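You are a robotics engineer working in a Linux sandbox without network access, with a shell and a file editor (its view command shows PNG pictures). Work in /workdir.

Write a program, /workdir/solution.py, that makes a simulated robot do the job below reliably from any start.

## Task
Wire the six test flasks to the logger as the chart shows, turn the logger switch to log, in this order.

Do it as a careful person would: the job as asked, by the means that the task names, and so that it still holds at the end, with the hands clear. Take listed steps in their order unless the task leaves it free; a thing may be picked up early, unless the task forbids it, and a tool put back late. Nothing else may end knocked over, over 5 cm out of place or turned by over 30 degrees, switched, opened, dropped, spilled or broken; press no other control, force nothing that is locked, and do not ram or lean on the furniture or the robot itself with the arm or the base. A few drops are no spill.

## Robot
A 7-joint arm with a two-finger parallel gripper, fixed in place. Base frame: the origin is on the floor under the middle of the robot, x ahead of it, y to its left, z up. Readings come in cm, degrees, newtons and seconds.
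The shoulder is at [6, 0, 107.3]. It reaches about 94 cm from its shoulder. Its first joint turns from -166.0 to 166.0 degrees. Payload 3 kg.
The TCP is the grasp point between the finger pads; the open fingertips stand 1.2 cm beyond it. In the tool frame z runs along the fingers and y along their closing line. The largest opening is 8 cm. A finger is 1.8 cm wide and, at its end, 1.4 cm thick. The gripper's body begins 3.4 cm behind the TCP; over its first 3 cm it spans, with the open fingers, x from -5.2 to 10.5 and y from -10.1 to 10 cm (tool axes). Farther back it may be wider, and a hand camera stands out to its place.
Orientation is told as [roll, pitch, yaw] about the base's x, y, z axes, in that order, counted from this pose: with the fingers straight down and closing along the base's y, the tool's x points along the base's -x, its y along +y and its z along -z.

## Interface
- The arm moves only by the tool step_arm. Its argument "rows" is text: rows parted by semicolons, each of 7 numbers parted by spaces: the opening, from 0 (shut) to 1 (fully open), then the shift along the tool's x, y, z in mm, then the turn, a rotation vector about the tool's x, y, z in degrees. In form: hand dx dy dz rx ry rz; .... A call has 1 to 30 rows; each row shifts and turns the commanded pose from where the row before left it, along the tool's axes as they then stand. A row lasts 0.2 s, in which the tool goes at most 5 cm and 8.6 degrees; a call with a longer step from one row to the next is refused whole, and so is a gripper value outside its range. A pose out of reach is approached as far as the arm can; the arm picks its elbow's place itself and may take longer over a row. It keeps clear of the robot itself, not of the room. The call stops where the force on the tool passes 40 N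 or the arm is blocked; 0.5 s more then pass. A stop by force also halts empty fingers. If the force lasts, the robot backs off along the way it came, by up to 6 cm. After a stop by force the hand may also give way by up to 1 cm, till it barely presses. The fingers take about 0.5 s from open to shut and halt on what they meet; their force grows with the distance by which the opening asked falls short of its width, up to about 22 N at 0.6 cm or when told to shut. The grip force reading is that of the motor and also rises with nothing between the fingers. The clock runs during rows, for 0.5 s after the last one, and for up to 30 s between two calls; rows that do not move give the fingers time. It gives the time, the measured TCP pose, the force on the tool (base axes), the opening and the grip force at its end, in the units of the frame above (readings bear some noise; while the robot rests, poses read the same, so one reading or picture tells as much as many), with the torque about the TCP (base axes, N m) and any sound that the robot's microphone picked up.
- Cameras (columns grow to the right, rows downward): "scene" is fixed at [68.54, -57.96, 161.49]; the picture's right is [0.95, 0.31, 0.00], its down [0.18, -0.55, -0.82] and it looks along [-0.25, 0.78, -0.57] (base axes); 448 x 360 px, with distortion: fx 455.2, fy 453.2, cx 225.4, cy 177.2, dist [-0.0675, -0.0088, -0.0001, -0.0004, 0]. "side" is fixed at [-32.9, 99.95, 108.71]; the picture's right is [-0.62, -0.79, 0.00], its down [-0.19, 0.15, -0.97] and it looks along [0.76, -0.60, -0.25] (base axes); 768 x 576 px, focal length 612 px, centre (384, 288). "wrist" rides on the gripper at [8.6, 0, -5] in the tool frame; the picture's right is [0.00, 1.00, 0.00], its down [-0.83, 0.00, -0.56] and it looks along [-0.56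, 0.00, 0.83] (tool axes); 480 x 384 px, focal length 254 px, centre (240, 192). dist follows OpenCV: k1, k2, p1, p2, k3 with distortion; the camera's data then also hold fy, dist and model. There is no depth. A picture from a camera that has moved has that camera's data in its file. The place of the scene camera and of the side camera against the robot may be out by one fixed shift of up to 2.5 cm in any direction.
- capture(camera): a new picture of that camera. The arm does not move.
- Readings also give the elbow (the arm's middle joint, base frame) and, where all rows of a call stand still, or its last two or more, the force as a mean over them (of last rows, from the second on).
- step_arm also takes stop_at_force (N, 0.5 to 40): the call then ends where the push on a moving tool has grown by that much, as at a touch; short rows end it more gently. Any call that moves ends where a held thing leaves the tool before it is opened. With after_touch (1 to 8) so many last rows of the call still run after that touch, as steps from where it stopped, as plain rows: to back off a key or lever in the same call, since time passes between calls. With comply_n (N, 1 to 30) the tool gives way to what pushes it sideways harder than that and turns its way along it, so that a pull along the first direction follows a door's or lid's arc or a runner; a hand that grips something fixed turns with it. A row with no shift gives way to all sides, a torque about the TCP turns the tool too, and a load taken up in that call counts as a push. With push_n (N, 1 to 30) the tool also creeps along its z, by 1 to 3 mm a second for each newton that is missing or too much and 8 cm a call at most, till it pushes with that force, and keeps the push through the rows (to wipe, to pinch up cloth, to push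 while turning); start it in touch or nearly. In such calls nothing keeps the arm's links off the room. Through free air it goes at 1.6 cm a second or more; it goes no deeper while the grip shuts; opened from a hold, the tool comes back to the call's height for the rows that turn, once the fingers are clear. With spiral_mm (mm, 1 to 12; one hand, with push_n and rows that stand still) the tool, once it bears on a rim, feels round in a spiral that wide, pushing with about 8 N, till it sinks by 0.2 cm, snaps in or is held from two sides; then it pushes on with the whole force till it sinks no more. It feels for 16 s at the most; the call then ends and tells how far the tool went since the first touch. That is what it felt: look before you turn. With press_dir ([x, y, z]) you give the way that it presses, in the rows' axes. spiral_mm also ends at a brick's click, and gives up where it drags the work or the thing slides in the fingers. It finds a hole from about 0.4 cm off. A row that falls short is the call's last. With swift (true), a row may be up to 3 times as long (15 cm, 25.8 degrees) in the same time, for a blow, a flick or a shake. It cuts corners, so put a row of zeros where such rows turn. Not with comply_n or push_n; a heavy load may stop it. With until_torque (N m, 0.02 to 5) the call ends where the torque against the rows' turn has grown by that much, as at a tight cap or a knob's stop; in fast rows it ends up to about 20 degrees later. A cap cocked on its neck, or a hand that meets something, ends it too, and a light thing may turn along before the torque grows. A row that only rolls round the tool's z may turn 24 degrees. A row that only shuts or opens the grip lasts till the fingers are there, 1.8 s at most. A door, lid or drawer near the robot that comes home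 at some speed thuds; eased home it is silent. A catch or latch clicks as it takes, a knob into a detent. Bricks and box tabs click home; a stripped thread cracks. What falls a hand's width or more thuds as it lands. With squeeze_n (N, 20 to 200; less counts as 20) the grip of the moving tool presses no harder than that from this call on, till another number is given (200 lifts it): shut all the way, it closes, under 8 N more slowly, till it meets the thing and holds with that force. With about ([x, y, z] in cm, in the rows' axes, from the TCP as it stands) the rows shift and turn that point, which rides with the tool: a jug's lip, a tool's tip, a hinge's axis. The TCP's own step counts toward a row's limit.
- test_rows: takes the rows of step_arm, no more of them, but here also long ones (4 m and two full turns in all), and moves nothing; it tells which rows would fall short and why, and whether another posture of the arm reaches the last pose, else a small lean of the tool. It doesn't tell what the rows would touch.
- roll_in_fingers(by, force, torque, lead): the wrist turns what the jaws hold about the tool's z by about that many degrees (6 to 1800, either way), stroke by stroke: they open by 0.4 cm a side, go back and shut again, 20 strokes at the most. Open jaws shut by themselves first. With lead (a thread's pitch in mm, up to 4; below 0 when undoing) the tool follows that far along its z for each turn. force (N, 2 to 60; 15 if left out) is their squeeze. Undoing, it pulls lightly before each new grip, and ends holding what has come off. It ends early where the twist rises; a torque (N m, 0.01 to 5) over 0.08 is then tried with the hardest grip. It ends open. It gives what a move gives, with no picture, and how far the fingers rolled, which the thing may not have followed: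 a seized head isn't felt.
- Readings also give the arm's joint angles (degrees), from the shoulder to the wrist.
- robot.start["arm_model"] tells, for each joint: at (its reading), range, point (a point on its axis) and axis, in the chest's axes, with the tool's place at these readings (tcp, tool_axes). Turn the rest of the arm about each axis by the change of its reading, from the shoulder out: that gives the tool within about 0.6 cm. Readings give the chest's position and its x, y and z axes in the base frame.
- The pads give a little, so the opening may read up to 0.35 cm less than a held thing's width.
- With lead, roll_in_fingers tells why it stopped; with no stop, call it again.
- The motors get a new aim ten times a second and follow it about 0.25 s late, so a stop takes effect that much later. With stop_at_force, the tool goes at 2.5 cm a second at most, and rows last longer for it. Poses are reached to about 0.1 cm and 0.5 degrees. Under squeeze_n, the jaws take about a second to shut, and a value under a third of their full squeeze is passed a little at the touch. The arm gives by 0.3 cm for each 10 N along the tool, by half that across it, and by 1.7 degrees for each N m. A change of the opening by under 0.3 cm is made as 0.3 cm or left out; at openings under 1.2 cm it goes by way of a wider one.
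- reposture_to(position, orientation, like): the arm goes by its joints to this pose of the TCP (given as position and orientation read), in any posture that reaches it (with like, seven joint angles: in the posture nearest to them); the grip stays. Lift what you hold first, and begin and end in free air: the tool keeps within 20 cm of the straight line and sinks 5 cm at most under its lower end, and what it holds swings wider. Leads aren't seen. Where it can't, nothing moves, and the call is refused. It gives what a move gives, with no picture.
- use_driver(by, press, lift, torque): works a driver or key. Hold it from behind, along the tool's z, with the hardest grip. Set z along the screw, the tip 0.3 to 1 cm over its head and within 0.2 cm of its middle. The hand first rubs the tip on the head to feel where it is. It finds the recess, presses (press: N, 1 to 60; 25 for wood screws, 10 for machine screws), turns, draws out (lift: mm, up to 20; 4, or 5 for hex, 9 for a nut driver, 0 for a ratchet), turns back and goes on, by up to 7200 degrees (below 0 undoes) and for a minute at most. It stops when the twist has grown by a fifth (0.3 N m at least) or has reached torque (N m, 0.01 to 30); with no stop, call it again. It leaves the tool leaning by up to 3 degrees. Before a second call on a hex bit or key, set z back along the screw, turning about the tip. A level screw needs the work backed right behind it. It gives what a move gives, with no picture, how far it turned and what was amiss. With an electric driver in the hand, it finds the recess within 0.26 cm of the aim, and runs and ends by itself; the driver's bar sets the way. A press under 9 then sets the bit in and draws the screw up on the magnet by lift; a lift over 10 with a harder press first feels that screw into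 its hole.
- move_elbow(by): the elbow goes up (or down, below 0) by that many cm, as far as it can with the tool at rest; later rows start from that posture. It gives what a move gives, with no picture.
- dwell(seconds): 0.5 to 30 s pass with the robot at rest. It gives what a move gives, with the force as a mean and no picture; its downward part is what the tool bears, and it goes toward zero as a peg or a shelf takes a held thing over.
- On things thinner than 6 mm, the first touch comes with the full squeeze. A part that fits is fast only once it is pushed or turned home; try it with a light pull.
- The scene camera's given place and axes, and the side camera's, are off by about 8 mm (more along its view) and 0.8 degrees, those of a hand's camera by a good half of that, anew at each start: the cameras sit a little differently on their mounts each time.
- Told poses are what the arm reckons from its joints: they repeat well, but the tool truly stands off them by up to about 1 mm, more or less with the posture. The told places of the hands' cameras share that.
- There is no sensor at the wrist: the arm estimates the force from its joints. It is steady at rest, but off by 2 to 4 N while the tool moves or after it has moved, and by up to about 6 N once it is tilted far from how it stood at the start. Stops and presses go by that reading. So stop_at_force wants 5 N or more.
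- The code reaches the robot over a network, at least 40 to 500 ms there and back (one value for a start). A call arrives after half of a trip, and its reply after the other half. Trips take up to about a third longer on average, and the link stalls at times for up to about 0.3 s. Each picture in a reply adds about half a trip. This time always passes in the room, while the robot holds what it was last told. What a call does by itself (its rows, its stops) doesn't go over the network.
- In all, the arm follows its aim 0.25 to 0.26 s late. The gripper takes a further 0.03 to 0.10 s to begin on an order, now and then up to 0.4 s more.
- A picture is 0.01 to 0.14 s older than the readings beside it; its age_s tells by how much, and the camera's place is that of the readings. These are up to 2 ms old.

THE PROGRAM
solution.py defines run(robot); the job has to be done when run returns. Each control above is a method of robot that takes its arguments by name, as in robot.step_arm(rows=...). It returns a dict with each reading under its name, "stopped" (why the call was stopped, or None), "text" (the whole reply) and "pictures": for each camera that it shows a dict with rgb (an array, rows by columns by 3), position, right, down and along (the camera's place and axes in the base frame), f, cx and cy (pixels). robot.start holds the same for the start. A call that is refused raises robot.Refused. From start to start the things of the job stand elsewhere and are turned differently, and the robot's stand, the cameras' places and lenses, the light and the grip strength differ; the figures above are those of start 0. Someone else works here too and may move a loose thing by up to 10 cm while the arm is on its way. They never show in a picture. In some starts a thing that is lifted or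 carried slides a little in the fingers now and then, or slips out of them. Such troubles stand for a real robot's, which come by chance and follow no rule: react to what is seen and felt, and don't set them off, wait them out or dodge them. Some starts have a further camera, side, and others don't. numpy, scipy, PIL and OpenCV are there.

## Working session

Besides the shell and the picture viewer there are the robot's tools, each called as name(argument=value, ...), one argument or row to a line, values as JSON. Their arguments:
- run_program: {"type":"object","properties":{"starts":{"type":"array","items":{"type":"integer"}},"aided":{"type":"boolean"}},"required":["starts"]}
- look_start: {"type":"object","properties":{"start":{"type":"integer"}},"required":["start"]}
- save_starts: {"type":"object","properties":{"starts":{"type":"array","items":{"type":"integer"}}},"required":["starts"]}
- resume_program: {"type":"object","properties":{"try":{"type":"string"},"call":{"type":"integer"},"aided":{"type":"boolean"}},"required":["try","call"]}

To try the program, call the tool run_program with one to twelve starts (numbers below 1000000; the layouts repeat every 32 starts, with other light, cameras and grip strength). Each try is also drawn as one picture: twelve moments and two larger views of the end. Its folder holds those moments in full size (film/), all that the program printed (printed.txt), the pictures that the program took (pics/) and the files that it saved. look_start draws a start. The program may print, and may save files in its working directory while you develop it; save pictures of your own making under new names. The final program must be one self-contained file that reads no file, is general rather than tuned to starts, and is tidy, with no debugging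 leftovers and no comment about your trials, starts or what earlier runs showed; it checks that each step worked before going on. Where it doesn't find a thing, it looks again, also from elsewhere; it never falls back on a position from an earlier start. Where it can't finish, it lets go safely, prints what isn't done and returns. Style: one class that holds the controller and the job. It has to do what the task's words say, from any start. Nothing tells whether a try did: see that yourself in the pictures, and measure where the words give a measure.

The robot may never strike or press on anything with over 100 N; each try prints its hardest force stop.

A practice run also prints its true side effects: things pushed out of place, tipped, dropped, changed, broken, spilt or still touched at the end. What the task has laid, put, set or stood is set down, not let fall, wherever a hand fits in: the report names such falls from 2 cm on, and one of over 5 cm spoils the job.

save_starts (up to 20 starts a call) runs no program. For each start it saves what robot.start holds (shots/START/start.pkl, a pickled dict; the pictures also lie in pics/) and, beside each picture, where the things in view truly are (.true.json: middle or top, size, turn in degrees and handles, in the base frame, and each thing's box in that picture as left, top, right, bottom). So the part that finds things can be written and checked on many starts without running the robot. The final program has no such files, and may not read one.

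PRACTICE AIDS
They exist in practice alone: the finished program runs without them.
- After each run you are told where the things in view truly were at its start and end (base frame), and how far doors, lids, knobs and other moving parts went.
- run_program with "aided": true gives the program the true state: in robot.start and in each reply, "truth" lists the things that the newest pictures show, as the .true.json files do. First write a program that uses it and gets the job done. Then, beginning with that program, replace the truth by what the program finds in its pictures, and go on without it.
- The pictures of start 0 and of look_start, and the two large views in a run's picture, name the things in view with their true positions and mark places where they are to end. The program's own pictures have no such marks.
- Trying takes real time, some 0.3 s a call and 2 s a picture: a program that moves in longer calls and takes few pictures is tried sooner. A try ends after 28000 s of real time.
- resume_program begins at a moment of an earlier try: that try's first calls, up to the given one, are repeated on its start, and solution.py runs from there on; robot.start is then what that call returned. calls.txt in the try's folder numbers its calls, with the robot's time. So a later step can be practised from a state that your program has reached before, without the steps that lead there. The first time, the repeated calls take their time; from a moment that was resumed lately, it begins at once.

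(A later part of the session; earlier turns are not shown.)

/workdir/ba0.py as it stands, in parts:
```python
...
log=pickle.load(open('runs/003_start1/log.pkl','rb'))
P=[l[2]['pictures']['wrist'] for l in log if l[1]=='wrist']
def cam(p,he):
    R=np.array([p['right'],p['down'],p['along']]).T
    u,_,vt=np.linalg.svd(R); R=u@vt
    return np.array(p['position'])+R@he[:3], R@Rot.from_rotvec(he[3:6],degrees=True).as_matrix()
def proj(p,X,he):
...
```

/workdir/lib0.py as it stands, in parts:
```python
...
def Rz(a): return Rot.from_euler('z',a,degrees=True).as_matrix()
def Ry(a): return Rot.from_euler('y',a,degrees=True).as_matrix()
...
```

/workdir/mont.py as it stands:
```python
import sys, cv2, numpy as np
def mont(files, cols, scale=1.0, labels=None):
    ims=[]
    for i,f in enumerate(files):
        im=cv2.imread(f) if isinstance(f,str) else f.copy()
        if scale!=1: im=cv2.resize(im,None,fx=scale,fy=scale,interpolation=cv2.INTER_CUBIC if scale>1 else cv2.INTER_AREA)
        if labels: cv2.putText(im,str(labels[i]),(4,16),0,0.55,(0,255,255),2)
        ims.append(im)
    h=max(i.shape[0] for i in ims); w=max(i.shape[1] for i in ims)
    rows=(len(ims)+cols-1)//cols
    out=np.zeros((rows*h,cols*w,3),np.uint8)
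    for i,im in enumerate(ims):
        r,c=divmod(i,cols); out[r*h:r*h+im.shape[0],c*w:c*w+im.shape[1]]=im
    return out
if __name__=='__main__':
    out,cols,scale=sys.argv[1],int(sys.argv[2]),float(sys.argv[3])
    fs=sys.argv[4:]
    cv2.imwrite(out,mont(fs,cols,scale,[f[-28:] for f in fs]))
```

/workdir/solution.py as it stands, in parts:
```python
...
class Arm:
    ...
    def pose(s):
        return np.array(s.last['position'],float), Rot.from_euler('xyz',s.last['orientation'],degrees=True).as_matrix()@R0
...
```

View /workdir/v/a.png

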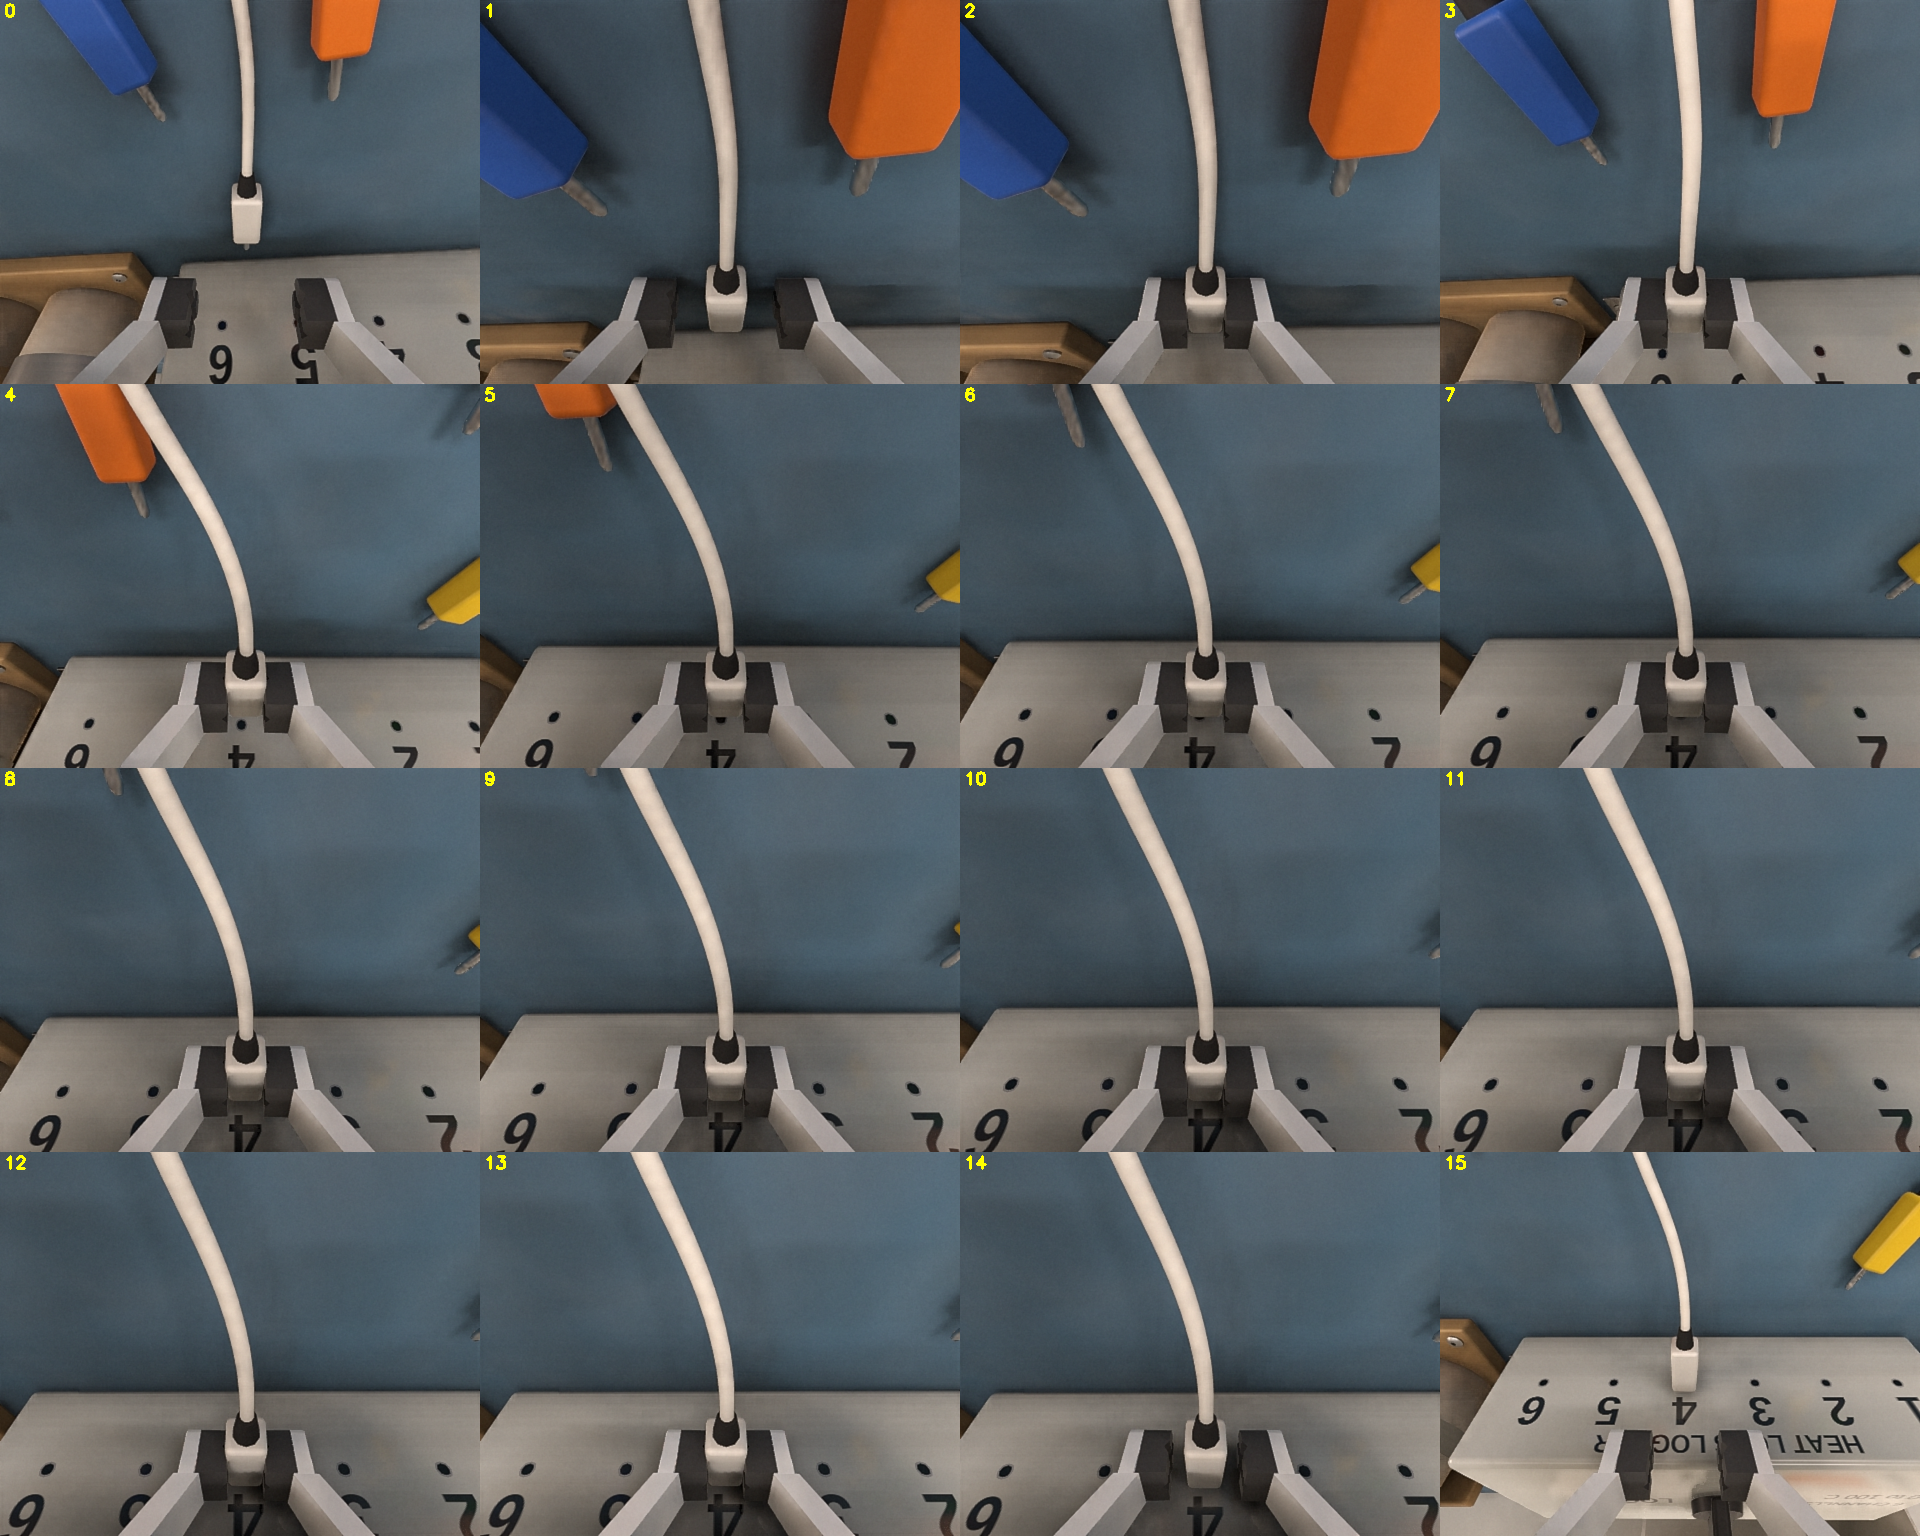

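View /workdir/v/b.png

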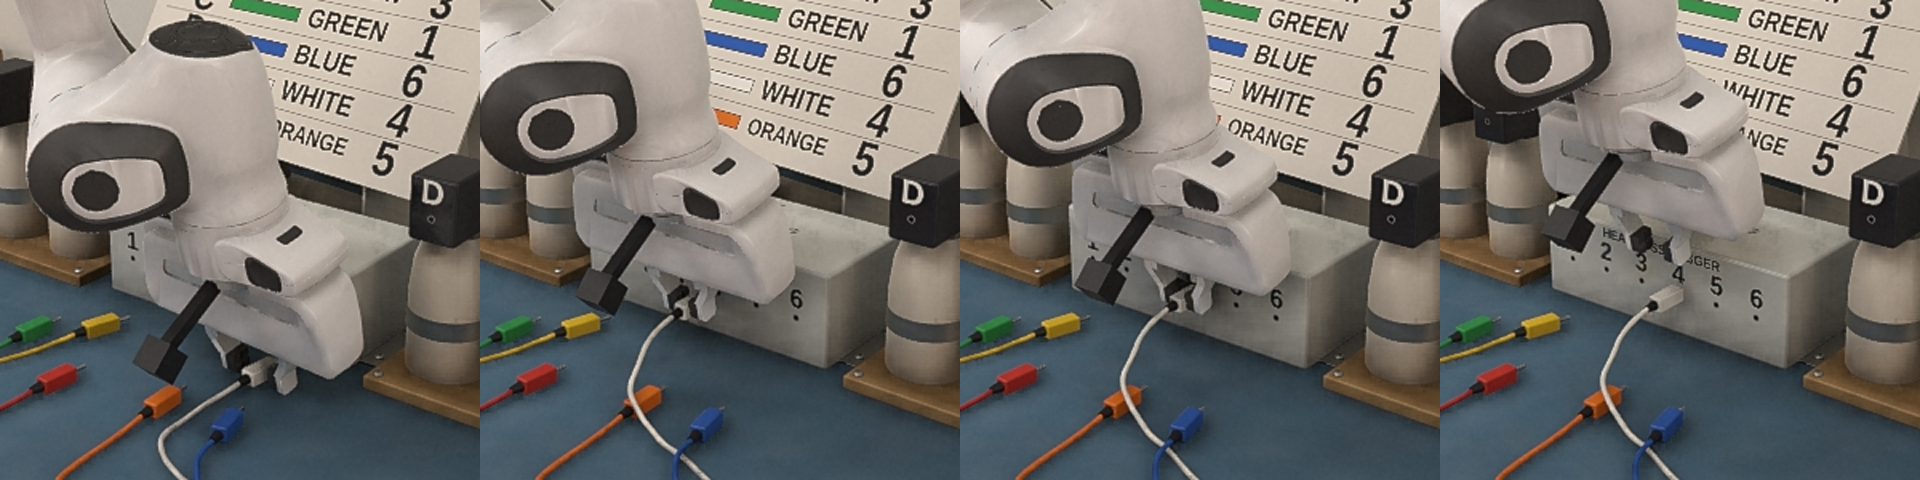

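```bash
cd /workdir; cat > coarse0.py <<'E'
import pickle, json, time, numpy as np, cv2
from mont import mont
def model():
    P=[];W=[]
    def add(pts,w):
        pts=np.array(pts,float); P.append(pts); W.append(np.tile(np.array(w,float)/len(pts),(len(pts),1)))
    g=lambda xs,ys,zs:[(x,y,z) for x in xs for y in ys for z in zs]
    F=[37,28.5,20,-20,-28.5,-37]
    # weights on: blue, light, dark, wood
    add(g([-2.5],np.arange(-40,41,5),[0])+g([-1.2],[-10,-5,0,5,10],[0]),[2,0,0,0])
    add(g([-12,-20],np.arange(-40,41,10),[0]),[1,0,0,0])
    add(g([1,6],[-44,44],[0]),[.5,0,0,0])
    add(g([1.5,10.5],[-11.5,-6,0,6,11.5],[8.2])+g([0],[-11.5,-4,4,11.5],[1.5]),[0,2,0,0])
    add(g([1.2,3.5],F,[17])+g([2],F,[14]),[0,0,2,0])
    add(g([3],F,[8.5]),[0,1,0,0])
    add(g([6],[0],[9.5]),[0,0,.4,0])
    add(g([-.8],[-41,-33,-24,-16,16,24,33,41],[.8]),[0,0,0,1])
    return np.vstack(P),np.vstack(W)
def feats(p,blur):
    im=p['rgb'].astype(np.float32)+4
    l=np.log(im); br=l[...,2]-l[...,0]; v=l.mean(2); m=np.median(v)
    s=lambda x:np.clip(x,0,1)
    blue=s((br-0.05)/0.15)*s((v-m+1.0)/0.3)
    light=s((v-m-0.1)/0.3)*s((0.45-np.abs(br+0.1))/0.15)
    dark=s((m-0.25-v)/0.3)*s((0.5-np.abs(br))/0.15)
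    wood=s((-br-0.4)/0.2)
    f=np.dstack([blue,light,dark,wood])
    return cv2.GaussianBlur(f,(0,0),blur)
def project(p,X):
    R=np.array([p['right'],p['down'],p['along']],np.float32).T
    q=(X-np.array(p['position'],np.float32))@R
    z=np.maximum(q[...,2],1); x=q[...,0]/z;y=q[...,1]/z
    if 'dist' in p:
        r2=np.minimum(x*x+y*y,1.); k=1+p['dist'][0]*r2+p['dist'][1]*r2*r2; x=x*k;y=y*k
    return x*p['f']+p['cx'],y*p.get('fy',p['f'])+p['cy']
PT,WT=model()
def score(pics,F,H):
    c,s=np.cos(H[:,3:4]),np.sin(H[:,3:4])
    X=np.stack([H[:,0:1]+c*PT[:,0]-s*PT[:,1],H[:,1:2]+s*PT[:,0]+c*PT[:,1],H[:,2:3]+PT[:,2]],-1).astype(np.float32)
    tot=0
    for p,f in zip(pics,F):
        u,v=project(p,X); h,w=f.shape[:2]
        ok=(u>=0)&(u<w-1)&(v>=0)&(v<h-1)
        val=f[np.clip(v+.5,0,h-1).astype(int),np.clip(u+.5,0,w-1).astype(int)]
        tot=tot+((np.einsum('hpk,pk->hp',val,WT)-0.4*WT.sum(1))*ok).sum(1)
    return tot
def locate(pics):
    yaw,d,l=np.meshgrid(np.radians(np.arange(-90,91,4)),np.arange(45,96,2.5),np.arange(-35,36,2.5),indexing='ij')
    yaw,d,l=yaw.ravel(),d.ravel(),l.ravel()
    H=np.c_[d*np.cos(yaw)-l*np.sin(yaw),d*np.sin(yaw)+l*np.cos(yaw),np.full(len(d),73.),yaw]
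    F=[feats(p,3) for p in pics]
    S=np.concatenate([score(pics,F,H[i:i+4000]) for i in range(0,len(H),4000)])
    H=H[np.argsort(-S)[:30]]
    F=[feats(p,1.2) for p in pics]; rng=np.random.default_rng(0)
    for sg in (1.5,1,.7,.5,.3,.2):
        H=np.vstack([H,np.repeat(H,30,0)+rng.normal(size=(len(H)*30,4))*[sg,sg,0,sg*.025]])
        S=score(pics,F,H); o=np.argsort(-S)[:30]; H=H[o]
    return H[:10].mean(0),S[o[0]]
if __name__=='__main__':
    out={};ims=[]
    for i in range(32):
        d=pickle.load(open(f'shots/{i}/start.pkl','rb'))['pictures']
        t=time.time();H,S=locate([d['scene'],d['wrist']]); out[i]=H
        H1,S1=locate([d['scene']])
        c,s=np.cos(H[3]),np.sin(H[3])
        print(i,H[:2].round(1),np.degrees(H[3]).round(1),'shoulder in fixture',np.round([c*(6-H[0])+s*(-H[1]),-s*(6-H[0])+c*(-H[1])],1),round(S,2),'scene only',(H1-H)[:2].round(1),np.degrees(H1[3]-H[3]).round(1),round(S1,2),round(time.time()-t,1))
    pickle.dump(out,open('fix0.pkl','wb'))
E
python3 coarse0.py
```

```text
0 [50.2 55.9] 44.6 shoulder in fixture [-70.7  -8.8] 8.09 scene only [ 1.3 -1.5] 0.3 4.6 0.8
1 [62.4  0.3] 0.4 shoulder in fixture [-56.4   0.1] 6.4 scene only [-0.4  0.4] -0.6 4.53 0.7
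2 [64.4 10.2] 0.0 shoulder in fixture [-58.4 -10.1] 4.75 scene only [-0.5  1.6] 1.7 1.54 0.7
3 [64.2  9.8] -0.2 shoulder in fixture [-58.2 -10. ] 7.88 scene only [-0.  -0.5] 0.3 4.47 0.7
4 [50.1 56.4] 46.0 shoulder in fixture [-71.2  -7.4] 6.86 scene only [0.2 2.8] -1.4 4.48 0.8
5 [49.5 56.6] 45.4 shoulder in fixture [-70.8  -8.7] 6.45 scene only [ 0.8 -0.3] -0.2 4.1 0.7
6 [34.  55.4] 45.7 shoulder in fixture [-59.2 -18.6] 7.29 scene only [-0.6 -0.6] -1.8 4.34 0.8
7 [65.7  9.5] -0.8 shoulder in fixture [-59.6 -10.4] 7.57 scene only [0.8 1.6] 0.4 4.1 0.7
8 [44.2 45.3] 44.1 shoulder in fixture [-59.   -5.9] 6.84 scene only [-0.1 -0.2] 0.2 4.29 0.7
9 [79.3  9.3] 0.1 shoulder in fixture [-73.3  -9.2] 9.39 scene only [ 0.  -0.1] 0.0 4.64 0.7
10 [35.1 49.8] 45.1 shoulder in fixture [-55.8 -14.5] 7.0 scene only [4.5 0.2] -0.2 4.44 0.7
11 [45.9 53. ] 45.4 shoulder in fixture [-65.7  -8.8] 8.64 scene only [ 0.5 -0.5] -0.1 4.6 0.7
12 [57.4  4.4] 0.7 shoulder in fixture [-51.5  -3.7] 6.8 scene only [-0.5 -0.5] -0.3 4.92 0.7
13 [31.  54.4] 42.3 shoulder in fixture [-55.1 -23.4] 5.35 scene only [ 2.4 -0.7] 3.5 4.12 0.8
14 [34.4 48.7] 46.3 shoulder in fixture [-54.8 -13.1] 7.24 scene only [ 0.1 -1.6] -1.3 4.76 0.8
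15 [46.1 54.9] 45.2 shoulder in fixture [-67.2 -10.2] 5.63 scene only [-0.5  0.1] -0.2 3.81 0.7
16 [62.9 22.3] 45.3 shoulder in fixture [-55.8  24.8] 7.67 scene only [-0.5  0.7] 0.2 4.51 0.7
17 [40.6 56.6] 45.8 shoulder in fixture [-64.7 -14.6] 6.62 scene only [-1.2 -0.7] -2.6 4.23 0.7
18 [52.8 53.7] 44.8 shoulder in fixture [-71.   -5.2] 8.65 scene only [-0.   0.3] 0.3 4.58 0.7
19 [48.3 55.2] 43.9 shoulder in fixture [-68.8 -10.3] 7.36 scene only [ 0.  -0.5] 0.6 4.49 0.7
20 [41.2 56.8] 45.0 shoulder in fixture [-65.1 -15.4] 8.13 scene only [0.3 0.3] -1.0 4.52 0.7
21 [49.8 50. ] 44.4 shoulder in fixture [-66.3  -5.1] 6.43 scene only [-0.   2.7] 0.5 4.55 0.7
22 [46.3 55.4] 44.5 shoulder in fixture [-67.5 -11.3] 8.53 scene only [-0.2 -0.3] 0.9 4.67 0.9
23 [53.8 55.8] 41.8 shoulder in fixture [-72.8  -9.8] 6.0 scene only [2.7 0.3] 4.2 4.33 0.9
24 [37.1 46.7] 45.0 shoulder in fixture [-55. -11.] 6.73 scene only [-0.6  0.6] 0.1 3.82 0.8
25 [48.2 55.6] 47.2 shoulder in fixture [-69.5  -6.9] 6.5 scene only [-0.8 -1.3] -3.5 3.48 0.9
26 [60.1  4.5] -0.5 shoulder in fixture [-54.  -5.] 6.66 scene only [1.6 0.1] 1.3 3.96 0.9
27 [44.9 46.4] 46.0 shoulder in fixture [-60.4  -4.3] 8.51 scene only [-0.5 -0.7] -1.0 4.5 0.9
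28 [43.  56.7] 45.7 shoulder in fixture [-66.4 -13.1] 6.58 scene only [ 1.9 -0.2] -1.3 4.46 0.7
29 [43.  55.3] 46.1 shoulder in fixture [-65.5 -11.7] 6.82 scene only [0.9 0.3] -1.1 4.09 0.7
30 [59.6 14.4] -0.9 shoulder in fixture [-53.3 -15.3] 5.92 scene only [ 1.4 -1.2] 0.4 3.2 0.7
31 [42.5 48.6] 46.0 shoulder in fixture [-60.3  -7.6] 7.29 scene only [-0.1 -1.1] -1.1 4.33 0.6
```

```bash
cd /workdir
cat > t3.py <<'E'
import pickle,numpy as np,cv2
from scipy.spatial.transform import Rotation as Rot
from mont import mont
R0=np.diag([-1.,1,-1]); ims=[]
for i in range(32):
    d=pickle.load(open(f'shots/{i}/start.pkl','rb')); p=d['pictures']['wrist']
    R=Rot.from_euler('xyz',d['orientation'],degrees=True).as_matrix()@R0
    C=np.array([p['right'],p['down'],p['along']]).T
    if i<12: print(i,(R.T@(p['position']-np.array(d['position']))).round(2),(R.T@C).T.round(3).tolist(),d['grip_width'])
    im=p['rgb'][...,::-1]; ims.append(np.hstack([im[255:375,50:170],im[255:375,320:440]]))
cv2.imwrite('v/a.png',mont(ims,6,1.3,list(range(32))))
E
python3 t3.py
```

```text
0 [ 8.77  0.04 -5.04] [[-0.001, 1.0, 0.0], [-0.826, -0.0, -0.563], [-0.563, -0.001, 0.826]] 8.0
1 [ 8.5   0.   -5.03] [[-0.0, 1.0, 0.0], [-0.827, 0.0, -0.562], [-0.562, -0.0, 0.827]] 8.01
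2 [ 8.54 -0.07 -5.05] [[0.001, 1.0, -0.001], [-0.827, 0.0, -0.562], [-0.562, 0.001, 0.827]] 8.0
3 [ 8.73  0.05 -5.05] [[0.0, 1.0, -0.001], [-0.827, 0.0, -0.563], [-0.563, 0.001, 0.827]] 8.0
4 [ 8.64 -0.13 -5.07] [[0.0, 1.0, -0.001], [-0.827, -0.001, -0.562], [-0.562, 0.001, 0.827]] 8.0
5 [ 8.52  0.05 -5.04] [[0.002, 1.0, -0.0], [-0.827, 0.001, -0.563], [-0.563, 0.001, 0.827]] 8.01
6 [ 8.41  0.12 -4.86] [[0.0, 1.0, -0.002], [-0.827, -0.001, -0.562], [-0.562, 0.002, 0.827]] 8.0
7 [ 8.62 -0.12 -5.06] [[-0.001, 1.0, 0.001], [-0.826, -0.001, -0.563], [-0.563, -0.001, 0.826]] 7.99
8 [ 8.51  0.13 -5.04] [[-0.001, 1.0, 0.0], [-0.827, -0.0, -0.562], [-0.562, -0.0, 0.827]] 8.01
9 [ 8.6   0.12 -5.08] [[-0.003, 1.0, 0.002], [-0.827, -0.001, -0.562], [-0.562, -0.003, 0.827]] 8.0
10 [ 8.57 -0.08 -5.06] [[0.0, 1.0, 0.002], [-0.828, 0.001, -0.561], [-0.561, -0.002, 0.828]] 7.99
11 [ 8.48 -0.08 -5.06] [[-0.0, 1.0, -0.0], [-0.827, -0.0, -0.562], [-0.562, -0.0, 0.827]] 7.99
```

View /workdir/v/a.png

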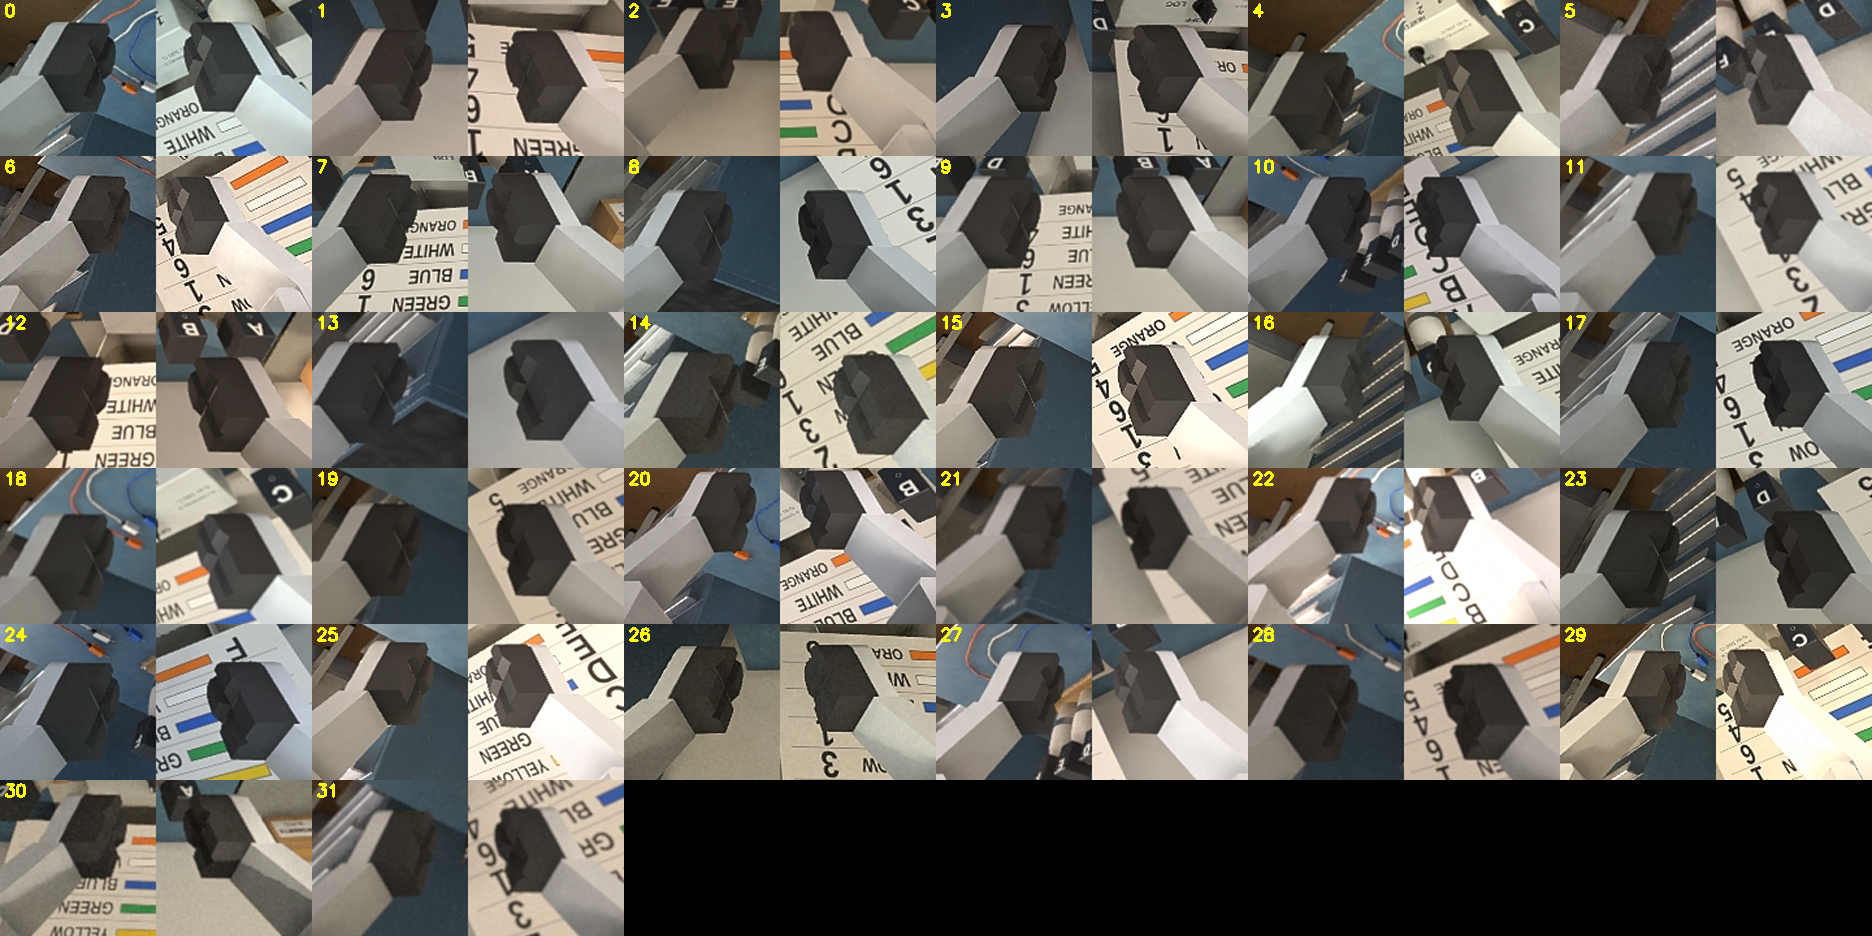

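```bash
cd /workdir; mkdir -p src; cat > src/00_head.py <<'E'
"""Wire six test flasks to a logger as the chart shows, then turn the logger's switch to LOG.

Lengths are in cm and angles in degrees. Nearly everything is worked out in the rig frame: its
origin is on the bench under the middle of the logger's front, x points into the logger, y to
the left and z up.
"""
from types import SimpleNamespace

import cv2
import numpy as np
from scipy import ndimage
from scipy.optimize import least_squares, linear_sum_assignment
from scipy.spatial.transform import Rotation


def turn(axis, angle):
    return Rotation.from_euler(axis, angle, degrees=True).as_matrix()


def grid(xs, ys, zs):
    return np.array([(x, y, z) for x in xs for y in ys for z in zs], float)


def ramp(value, low, high):
    return np.clip((value - low) / (high - low), 0, 1)


def wrap(angle):
    return (angle + 180) % 360 - 180


def sample(image, uv):
    """Bilinear values of an image at pixel places of any shape (..., 2)."""
    at = [uv[..., 1], uv[..., 0]]
    if image.ndim == 2:
        return ndimage.map_coordinates(image, at, order=1, mode='nearest')
    return np.stack([sample(image[..., k], uv) for k in range(image.shape[2])], -1)


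class Stuck(Exception):
    """The job cannot be carried on."""


class Wirer:
    # The rig's dimensions.
    BENCH_HEIGHT = 73.0
    CHANNELS = grid([0], [10, 6, 2, -2, -6, -10], [3.93])
    FLASKS = grid([-0.05], [37, 28.5, 20, -20, -28.5, -37], [14.95])
    KNOB = np.array([6.0, 0.0, 11.2])
    # The robot's dimensions.
    SHOULDER = np.array([6.0, 0.0, 107.3])
    FINGERS_DOWN = np.diag([-1.0, 1.0, -1.0])
    TRAVEL_Z = 24.0

    def __init__(self, robot):
        self.robot = robot
        self.reading = robot.start
        self.origin, self.axes = np.zeros(3), np.eye(3)
        self.aim = self.measured()
        self.opening = robot.start['grip_width']
        self.mount = np.zeros(6)

E
cat > src/10_motion.py <<'E'
    # ---------------------------------------------------------------- motion

    def measured(self):
        """The TCP's place and axes in the base frame."""
        axes = Rotation.from_euler('xyz', self.reading['orientation'], degrees=True).as_matrix()
        return np.array(self.reading['position'], float), axes @ self.FINGERS_DOWN

    def tool(self):
        """The TCP's place and axes in the rig frame."""
        place, axes = self.measured()
        return (place - self.origin) @ self.axes, self.axes.T @ axes

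    def hand(self, yaw=0.0, tilt=0.0, roll=0.0):
        """Tool axes in the rig frame; tilt swings the fingertips ahead, roll to the left."""
        return turn('z', yaw) @ turn('x', roll) @ turn('y', -tilt) @ self.FINGERS_DOWN

    def stretch(self, place, axes):
        """The least distance from shoulder to wrist that a tool pose needs."""
        flange = self.origin + self.axes @ (place - 20.7 * axes[:, 2]) - self.SHOULDER
        along = flange @ self.axes @ axes[:, 2]
        return np.hypot(np.sqrt(max(flange @ flange - along ** 2, 0)) - 8.8, along)

    def send(self, rows, **options):
        """Runs rows of (shift in cm, turn), both in tool axes. Tells whether they all ran."""
        for first in range(0, len(rows), 30):
            part = rows[first:first + 30]
            text = '; '.join(' '.join(f'{v:.4f}' for v in (min(self.opening / 8, 1), *shift * 10, *rotation))
                             for shift, rotation in part)
            self.reading = self.robot.step_arm(rows=text, **options)
            place, axes = self.aim
            for shift, rotation in part:
                place = place + axes @ shift
                axes = axes @ Rotation.from_rotvec(rotation, degrees=True).as_matrix()
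            self.aim = place, axes
            if self.reading['stopped']:
                self.aim = self.measured()
                return False
        return True

    def move(self, *poses, step=4.0, swing=7.0, **options):
        """Goes in straight lines through tool poses (place, axes) of the rig frame."""
        rows, (place, axes) = [], self.aim
        for goal, goal_axes in poses:
            goal, goal_axes = self.origin + self.axes @ np.asarray(goal, float), self.axes @ goal_axes
            rotation = Rotation.from_matrix(axes.T @ goal_axes).as_rotvec(degrees=True)
            count = int(max(np.linalg.norm(goal - place) / step, np.linalg.norm(rotation) / swing)) + 1
            for k in range(count):
                now = axes @ Rotation.from_rotvec(rotation * k / count, degrees=True).as_matrix()
                rows.append((now.T @ (goal - place) / count, rotation / count))
            place, axes = goal, goal_axes
        return self.send(rows, **options)

    def shift(self, by, **options):
        """Shifts the commanded pose by a vector of the rig frame."""
        place, axes = self.aim
        return self.move(((place - self.origin) @ self.axes + by, self.axes.T @ axes), **options)

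    def grip(self, opening):
        """Opens or shuts the fingers and tells how far apart they ended."""
        self.opening = opening
        self.send([(np.zeros(3), np.zeros(3))])
        return self.reading['grip_width']

E
cat > src/20_camera.py <<'E'
    # ---------------------------------------------------------------- cameras

    def view(self, picture):
        """A picture with its camera's told pose and the hand's state."""
        left, _, right = np.linalg.svd(np.array([picture[k] for k in ('right', 'down', 'along')], float).T)
        rgb = np.asarray(picture['rgb'], np.float32)
        return SimpleNamespace(
            rgb=rgb, grey=rgb.mean(2), place=np.array(picture['position'], float), axes=left @ right,
            focal=np.array([picture['f'], picture.get('fy', picture['f'])]),
            centre=np.array([picture['cx'], picture['cy']]) - 0.5, dist=picture.get('dist'),
            tool=self.measured(), width=self.reading['grip_width'], on_hand=True)

    def look(self, camera='wrist'):
        view = self.view(self.robot.capture(camera=camera)['pictures'][camera])
        view.on_hand = camera == 'wrist'
        return view

    def camera(self, view):
        """The camera's place and axes in the rig frame, with its mounting error taken out."""
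        place, axes = view.place, view.axes
        if view.on_hand:
            place = place + axes @ self.mount[:3]
            axes = axes @ Rotation.from_rotvec(self.mount[3:], degrees=True).as_matrix()
        return (place - self.origin) @ self.axes, self.axes.T @ axes

    def tool_of(self, view):
        """The tool's pose in the rig frame when a picture was taken."""
        return (view.tool[0] - self.origin) @ self.axes, self.axes.T @ view.tool[1]

    def project(self, view, points):
        place, axes = self.camera(view)
        local = (points - place) @ axes
        flat = local[..., :2] / np.maximum(local[..., 2:], 0.5)
        if view.dist is not None:
            r2 = np.minimum((flat ** 2).sum(-1, keepdims=True), 1)
            flat = flat * (1 + view.dist[0] * r2 + view.dist[1] * r2 ** 2)
        return flat * view.focal + view.centre

    def pixels_per_cm(self, view, point):
        place, axes = self.camera(view)
        return view.focal[0] / max((point - place) @ axes[:, 2], 1)

    def on_plane(self, view, uv, axis, value):
        """Where the wrist camera's rays meet the plane on which one rig coordinate has a value."""
        place, axes = self.camera(view)
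        flat = (np.asarray(uv, float) - view.centre) / view.focal
        rays = np.concatenate([flat, np.ones_like(flat[..., :1])], -1) @ axes.T
        return place + rays * ((value - place[axis]) / rays[..., axis])[..., None]

    @staticmethod
    def inside(view, uv, margin=0):
        size = np.array(view.grey.shape[::-1])
        return np.all((uv >= margin) & (uv <= size - 1 - margin), -1)

E
cat > src/30_rig.py <<'E'
    # ---------------------------------------------------------------- finding the rig

    def set_rig(self, pose):
        self.origin, self.axes = np.array(pose[:3], float), turn('z', pose[3])

    def rig_pose(self):
        return np.r_[self.origin, np.degrees(np.arctan2(self.axes[1, 0], self.axes[0, 0]))]

    def guess_rig(self, views):
        """The rig's pose, to a few cm: where its blue, light, dark and wooden parts fit best."""
        flasks, corners = self.FLASKS[:, 1], [-41, -33, -24, -16, 16, 24, 33, 41]
        parts = [(0, 2.0, np.r_[grid([-2.5], range(-40, 41, 5), [0]), grid([-1.2], range(-10, 11, 5), [0])]),
                 (0, 1.0, grid([-12, -20], range(-40, 41, 10), [0])),
                 (0, 0.5, grid([1, 6], [-44, 44], [0])),
                 (1, 2.0, np.r_[grid([1.5, 10.5], [-11.5, -6, 0, 6, 11.5], [8.2]),
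                                grid([0], [-11.5, -4, 4, 11.5], [1.5])]),
                 (1, 1.0, grid([3], flasks, [8.5])),
                 (2, 2.0, np.r_[grid([1.2, 3.5], flasks, [17]), grid([2], flasks, [14])]),
                 (2, 0.4, grid([6], [0], [9.5])),
                 (3, 1.0, grid([-0.8], corners, [0.8]))]
        points = np.vstack([p for _, _, p in parts])
        kinds = np.concatenate([[kind] * len(p) for kind, _, p in parts])
        weights = np.concatenate([[weight / len(p)] * len(p) for _, weight, p in parts])

        def materials(view, blur):
            log = np.log(view.rgb + 4)
            cold, level = log[..., 2] - log[..., 0], log.mean(2) - np.median(log.mean(2))
            return cv2.GaussianBlur(np.dstack([
                ramp(cold, 0.05, 0.2) * ramp(level, -1, -0.7),
                ramp(level, 0.1, 0.4) * ramp(np.abs(cold + 0.1), 0.45, 0.3),
                ramp(level, -0.25, -0.55) * ramp(np.abs(cold), 0.5, 0.35),
                ramp(cold, -0.4, -0.6)]), (0, 0), blur)

        def score(poses, maps):
            cos, sin = np.cos(np.radians(poses[:, 3:])), np.sin(np.radians(poses[:, 3:]))
            placed = poses[:, None, :3] + np.stack([cos * points[:, 0] - sin * points[:, 1],
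                                                    sin * points[:, 0] + cos * points[:, 1],
                                                    0 * cos + points[:, 2]], -1)
            total = 0
            for view, found in zip(views, maps):
                uv = self.project(view, (placed - self.origin) @ self.axes)
                seen = self.inside(view, uv)
                pixel = np.rint(uv * seen[..., None]).astype(int)
                total = total + ((found[pixel[..., 1], pixel[..., 0], kinds] - 0.4) * seen) @ weights
            return total

        ahead, aside, yaw = grid(np.arange(45, 96, 2.5), np.arange(-35, 36, 2.5), np.arange(-90, 91, 4)).T
        cos, sin = np.cos(np.radians(yaw)), np.sin(np.radians(yaw))
        poses = np.c_[ahead * cos - aside * sin, ahead * sin + aside * cos, 0 * yaw + self.BENCH_HEIGHT, yaw]
        maps = [materials(view, 3) for view in views]
        scores = np.concatenate([score(part, maps) for part in np.array_split(poses, 12)])
        poses = poses[np.argsort(-scores)[:30]]
        maps, random = [materials(view, 1.2) for view in views], np.random.default_rng(0)
        for spread in (1.5, 1, 0.7, 0.5, 0.3):
            near = np.repeat(poses, 30, 0) + random.normal(size=(900, 4)) * spread * [1, 1, 0, 1.5]
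            poses = np.vstack([poses, near])
            poses = poses[np.argsort(-score(poses, maps))[:30]]
        return poses[:10].mean(0)

    @staticmethod
    def dot_map(view, radius):
        """How much darker each spot of this radius is than all of its surroundings."""
        smooth = cv2.GaussianBlur(view.grey, (0, 0), max(0.35 * radius, 0.5))
        reach = 1.7 * radius + 1.2
        rows, columns = np.mgrid[-int(reach) - 1:int(reach) + 2, -int(reach) - 1:int(reach) + 2]
        around = cv2.erode(smooth, (np.abs(np.hypot(rows, columns) - reach) < 0.6).astype(np.uint8))
        return (around - smooth) / (around + 8)

    @staticmethod
    def dot_centre(view, uv, radius):
        """The middle of a dark spot to a fraction of a pixel."""
        reach = int(1.6 * radius + 2)
        rows, columns = np.mgrid[-reach:reach + 1, -reach:reach + 1]
        offsets = np.dstack([columns, rows]).astype(float)
        for _ in range(4):
            patch = sample(view.grey, uv + offsets)
            dark = np.maximum(0.5 * (np.percentile(patch, 60) + patch.min()) + 2 - patch, 0)
            dark *= np.hypot(rows, columns) < 1.5 * radius + 1
            uv = uv + np.tensordot(dark, offsets, 2) / max(dark.sum(), 1e-6)
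        return uv

    def find_channels(self, view, slack):
        """Pixel places of the logger's six sockets, sought within slack cm of where they are believed to be."""
        radius = 0.25 * self.pixels_per_cm(view, self.CHANNELS.mean(0))
        dots = self.dot_map(view, radius)
        rows, columns = np.nonzero((dots > 0.06) & (dots >= cv2.dilate(dots, np.ones((5, 5), np.uint8))))
        uv, strength = np.c_[columns, rows].astype(float), dots[rows, columns]
        places = self.on_plane(view, uv, 2, self.CHANNELS[0, 2])
        ends = [np.flatnonzero(np.linalg.norm(places - end, axis=1) < slack) for end in self.CHANNELS[[0, -1]]]
        best, best_score = None, 0
        for first in ends[0]:
            for last in ends[1]:
                if abs(np.linalg.norm(places[first] - places[last]) - 20) > 2:
                    continue
                gaps = np.linalg.norm(np.linspace(places[first], places[last], 6)[:, None] - places, axis=2)
                chosen = gaps.argmin(1)
                score = np.sum(strength[chosen] * ramp(gaps.min(1), 0.6, 0.1))
                if gaps.min(1).max() < 0.4 and score > best_score:
                    best, best_score = chosen, score
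        return None if best is None else np.array([self.dot_centre(view, uv[k], radius) for k in best])

    def pad_edges(self, view):
        """Points on the edges between the dark pads and the light fingers, in the rig frame, each
        with a point just beside it on the light side."""
        points = []
        for side in (-1, 1):
            points += [(0.84, side * (view.width / 2 + 0.795), z) for z in np.linspace(-0.4, 0.7, 12)]
            points += [(x, side * (view.width / 2 + 0.675), -0.55) for x in np.linspace(-0.65, 0.65, 12)]
        points = np.array(points)
        ways = np.tile(np.repeat([[0, 0, 0.1], [0.1, 0, 0]], 12, 0), (2, 1))
        place, axes = self.tool_of(view)
        points, ways = place + points @ axes.T, ways @ axes.T
        along = self.project(view, points + ways) - self.project(view, points)
        normals = along[:, ::-1] * [1, -1] / np.linalg.norm(along, axis=1, keepdims=True)
        return points, normals * (np.sign(normals[:, 0]) * np.repeat([-1, 1], 24))[:, None]

    def find_pads(self, view):
        """Where the pads' edges lie in a picture: pixel places and the edges' normals."""
        points, normals = self.pad_edges(view)
        log = cv2.GaussianBlur(np.log(view.grey + 8), (0, 0), 0.8)
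        best = np.zeros(3)
        for steps in (np.arange(-1.3, 1.31, 0.1), np.arange(-0.1, 0.11, 0.025)):
            shifts = best + grid(steps, steps, steps)
            uv = self.project(view, points + shifts[:, None])
            contrast = np.minimum(sample(log, uv + 2 * normals) - sample(log, uv - 2 * normals), 0.7)
            best = shifts[contrast.sum(1).argmax()]
        uv, across = self.project(view, points + best), np.arange(-4, 4.1, 0.25)
        slope = np.gradient(sample(view.grey, uv[:, None] + across[:, None] * normals[:, None]), axis=1)
        slope = np.maximum(slope - 0.3 * slope.max(1, keepdims=True), 0) + 1e-9
        return uv + normals * (slope @ across / slope.sum(1))[:, None], normals

    def adjust(self, sightings, pads):
        """Fits the rig's pose and the wrist camera's mounting error to all that was seen."""
        def misfit(values):
            self.set_rig(values[:4])
            self.mount = values[4:]
            parts = [(self.project(view, self.CHANNELS) - uv).ravel() for view, uv in sightings]
            for view, (uv, normals) in pads:
                parts.append(((self.project(view, self.pad_edges(view)[0]) - uv) * normals).sum(1))
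            return np.concatenate(parts + [self.mount * 0.4, [0.1 * (values[2] - self.BENCH_HEIGHT)]])

        fit = least_squares(misfit, np.r_[self.rig_pose(), self.mount], loss='soft_l1', f_scale=0.5)
        return np.sqrt(np.mean(misfit(fit.x) ** 2))

    def find_rig(self):
        """Locates the rig and calibrates the wrist camera on the logger's sockets and the finger pads."""
        views = [self.view(self.robot.start['pictures'][name]) for name in ('scene', 'wrist')]
        views[0].on_hand = False
        stations = [((-12, 0, 22), 0, 20), ((-8, 0, 13), 0, 18), ((-9, 6, 17), -20, 8),
                    ((-9, -6, 17), 20, 8), ((-6, 0, 21), 0, 8)]
        self.grip(8)
        for attempt in range(4):
            self.set_rig(self.guess_rig(views))
            sightings, pads = [], []
            for place, yaw, tilt in stations:
                back = [-2 * attempt, 3 * (attempt % 2), attempt] if not sightings else np.zeros(3)
                self.move((np.add(place, back), self.hand(yaw, tilt)))
                view = self.look()
                uv = self.find_channels(view, 2 if sightings else 8)
                if uv is not None:
                    sightings.append((view, uv))
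                    if len(pads) < 3:
                        pads.append((view, self.find_pads(view)))
                    error = self.adjust(sightings, pads)
                elif not sightings:
                    break
            if len(sightings) >= 3 and error < 1:
                return sightings
            self.mount = np.zeros(6)
            self.move(((-25, 10 * (-1) ** attempt, 38), self.hand()))
            views = [self.look('scene'), self.look()]
        raise Stuck('the logger was not found')

E
cat > src/dev.py <<'E'


class Recorder:
    """Development only: records every call and reply."""
    def __init__(self, robot):
        self._r = robot; self.start = robot.start; self.Refused = robot.Refused; self.log = []
    def __getattr__(self, name):
        def call(**k):
            try:
                r = getattr(self._r, name)(**k)
            except self._r.Refused as e:
                self.log.append((name, k, ('refused', str(e)))); raise
            self.log.append((name, k, r))
            if r.get('stopped'): print('   [stop #%d]' % len(self.log), r['stopped'][:110])
            return r
        return call
    def save(self):
        import pickle, gzip
        with gzip.open('log.pkl.gz', 'wb', compresslevel=1) as f:
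            pickle.dump((self.start, self.log), f)
E
cat > src/main_survey.py <<'E'

def run(robot):
    rec = Recorder(robot)
    try:
        w = Wirer(rec)
        s = w.find_rig()
        print('rig', w.rig_pose().round(2), 'mount', w.mount.round(2), len(s), 'res', np.round([np.abs(w.project(v, w.CHANNELS) - uv).max() for v, uv in s], 2), 'J', w.reading['joint angles'])
        for p, t in (((-6, 0, 28), 38), ((-14, 33, 24), -8), ((-14, 0, 24), -8), ((-14, -33, 24), -8), ((2, 0, 22), 8)):
            if t == 8: w.move(((-10, 0, 24), w.hand(0, 0)))
            ok = w.move((p, w.hand(0, t))); w.look()
            print(p, ok, (w.tool()[0] - p).round(2), round(w.stretch(np.array(p), w.hand(0, t)), 1), w.reading['joint angles'])
    finally:
        rec.save()
E
cat > build.sh <<'E'
#!/bin/bash
# build.sh main  -> solution.py
cd /workdir
if [ "$1" = final ]; then cat src/[0-9]*.py src/main_final.py > solution.py
else cat src/[0-9]*.py src/dev.py src/main_$1.py > solution.py; fi
cat src/[0-9]*.py > core.py
python3 -m py_compile solution.py
E
chmod +x build.sh; ./build.sh survey
cat > t4.py <<'E'
import pickle,numpy as np,time
from types import SimpleNamespace
from core import *
out=[]
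for i in range(32):
    d=pickle.load(open(f'shots/{i}/start.pkl','rb'))
    w=Wirer(SimpleNamespace(start=d)); v=w.view(d['pictures']['wrist'])
    t=time.time();uv,n=w.find_pads(v)
    def f(m):
        w.mount=np.r_[m,0,0,0]; return ((w.project(v,w.pad_edges(v)[0])-uv)*n).sum(1)
    s=least_squares(f,np.zeros(3),loss='soft_l1',f_scale=.5)
    tt=v.tool[1].T@v.axes@s.x; out.append(tt)
    print(i,tt.round(2),np.sqrt(np.mean(s.fun**2)).round(2),s.fun.reshape(4,12).mean(1).round(2),round(time.time()-t,1))
print(np.mean(out,0),np.std(out,0))
E
python3 t4.py
```

```text
0 [-0.67 -0.04  0.27] 0.18 [ 0.07 -0.07 -0.05  0.06] 0.3
1 [-0.38 -0.21  0.48] 0.37 [-0.34  0.37  0.33 -0.33] 0.2
2 [ 0.03  0.29 -0.56] 0.38 [-0.39  0.35  0.34 -0.33] 0.2
3 [-0.36 -0.39  0.16] 0.26 [-0.21  0.21  0.21 -0.23] 0.2
4 [-0.37  0.15  1.03] 0.59 [ 0.59 -0.62 -0.55  0.55] 0.2
5 [-0.08  0.05  0.42] 0.12 [ 0. -0.  0.  0.] 0.2
6 [ 0.7  -0.11 -0.82] 0.29 [-0.25  0.24  0.26 -0.25] 0.2
7 [-0.63  0.42  0.22] 0.38 [ 0.35 -0.38 -0.35  0.35] 0.2
8 [-0.06  0.11  0.39] 0.16 [ 0.02 -0.02 -0.02  0.04] 0.2
9 [-0.76  0.11  0.45] 0.24 [ 0.21 -0.21 -0.21  0.22] 0.2
10 [ 0.24  0.22 -0.37] 0.17 [ 0.14 -0.13 -0.13  0.13] 0.2
11 [-0.04 -0.36 -0.23] 0.12 [ 0.03 -0.02 -0.02  0.02] 0.2
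12 [-0.22  0.02  0.85] 0.32 [-0.3   0.31  0.29 -0.32] 0.2
13 [-1.07  0.23  0.94] 0.5 [ 0.5  -0.5  -0.47  0.47] 0.2
14 [-0.85 -0.49  1.09] 0.29 [-0.22  0.22  0.23 -0.29] 0.2
15 [-0.3  -0.02  0.53] 0.32 [ 0.29 -0.3  -0.29  0.3 ] 0.1
16 [-0.08 -0.17  0.02] 0.16 [ 0.1  -0.11 -0.1   0.1 ] 0.1
17 [-0.15 -0.32  0.16] 0.14 [-0.05  0.05  0.05 -0.05] 0.1
18 [-0.41 -0.03  0.94] 0.32 [ 0.3  -0.32 -0.28  0.27] 0.1
19 [-0.46 -0.01  0.63] 0.11 [-0.05  0.05  0.05 -0.05] 0.1
20 [-0.21 -0.22 -0.71] 0.31 [ 0.28 -0.28 -0.3   0.28] 0.1
21 [-0.09 -0.12 -0.2 ] 0.3 [-0.28  0.29  0.25 -0.26] 0.1
22 [ 0.31 -0.04 -0.88] 0.29 [ 0.25 -0.27 -0.25  0.28] 0.1
23 [-0.63 -0.25  0.95] 0.35 [-0.34  0.33  0.31 -0.31] 0.1
24 [-0.76 -0.5   0.95] 0.25 [ 0.22 -0.21 -0.21  0.22] 0.1
25 [-0.11 -0.13 -0.22] 0.38 [-0.35  0.35  0.36 -0.37] 0.1
26 [-0.34  0.11  0.08] 0.25 [ 0.21 -0.2  -0.19  0.19] 0.1
27 [ 0.35 -0.08 -0.19] 0.11 [ 0.07 -0.07 -0.07  0.07] 0.2
28 [-0.68 -0.16  0.88] 0.14 [-0.01  0.01  0.01 -0.01] 0.2
29 [ 1.02  0.16 -1.23] 0.26 [ 0.21 -0.22 -0.21  0.24] 0.2
30 [-0.2  -0.26 -0.17] 0.13 [-0.06  0.06  0.06 -0.06] 0.2
31 [-0.07 -0.21  0.11] 0.7 [ 0.62 -0.66 -0.73  0.71] 0.2
[-0.22965634 -0.0703451   0.18716036] [0.43540519 0.22107932 0.61200469]
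```

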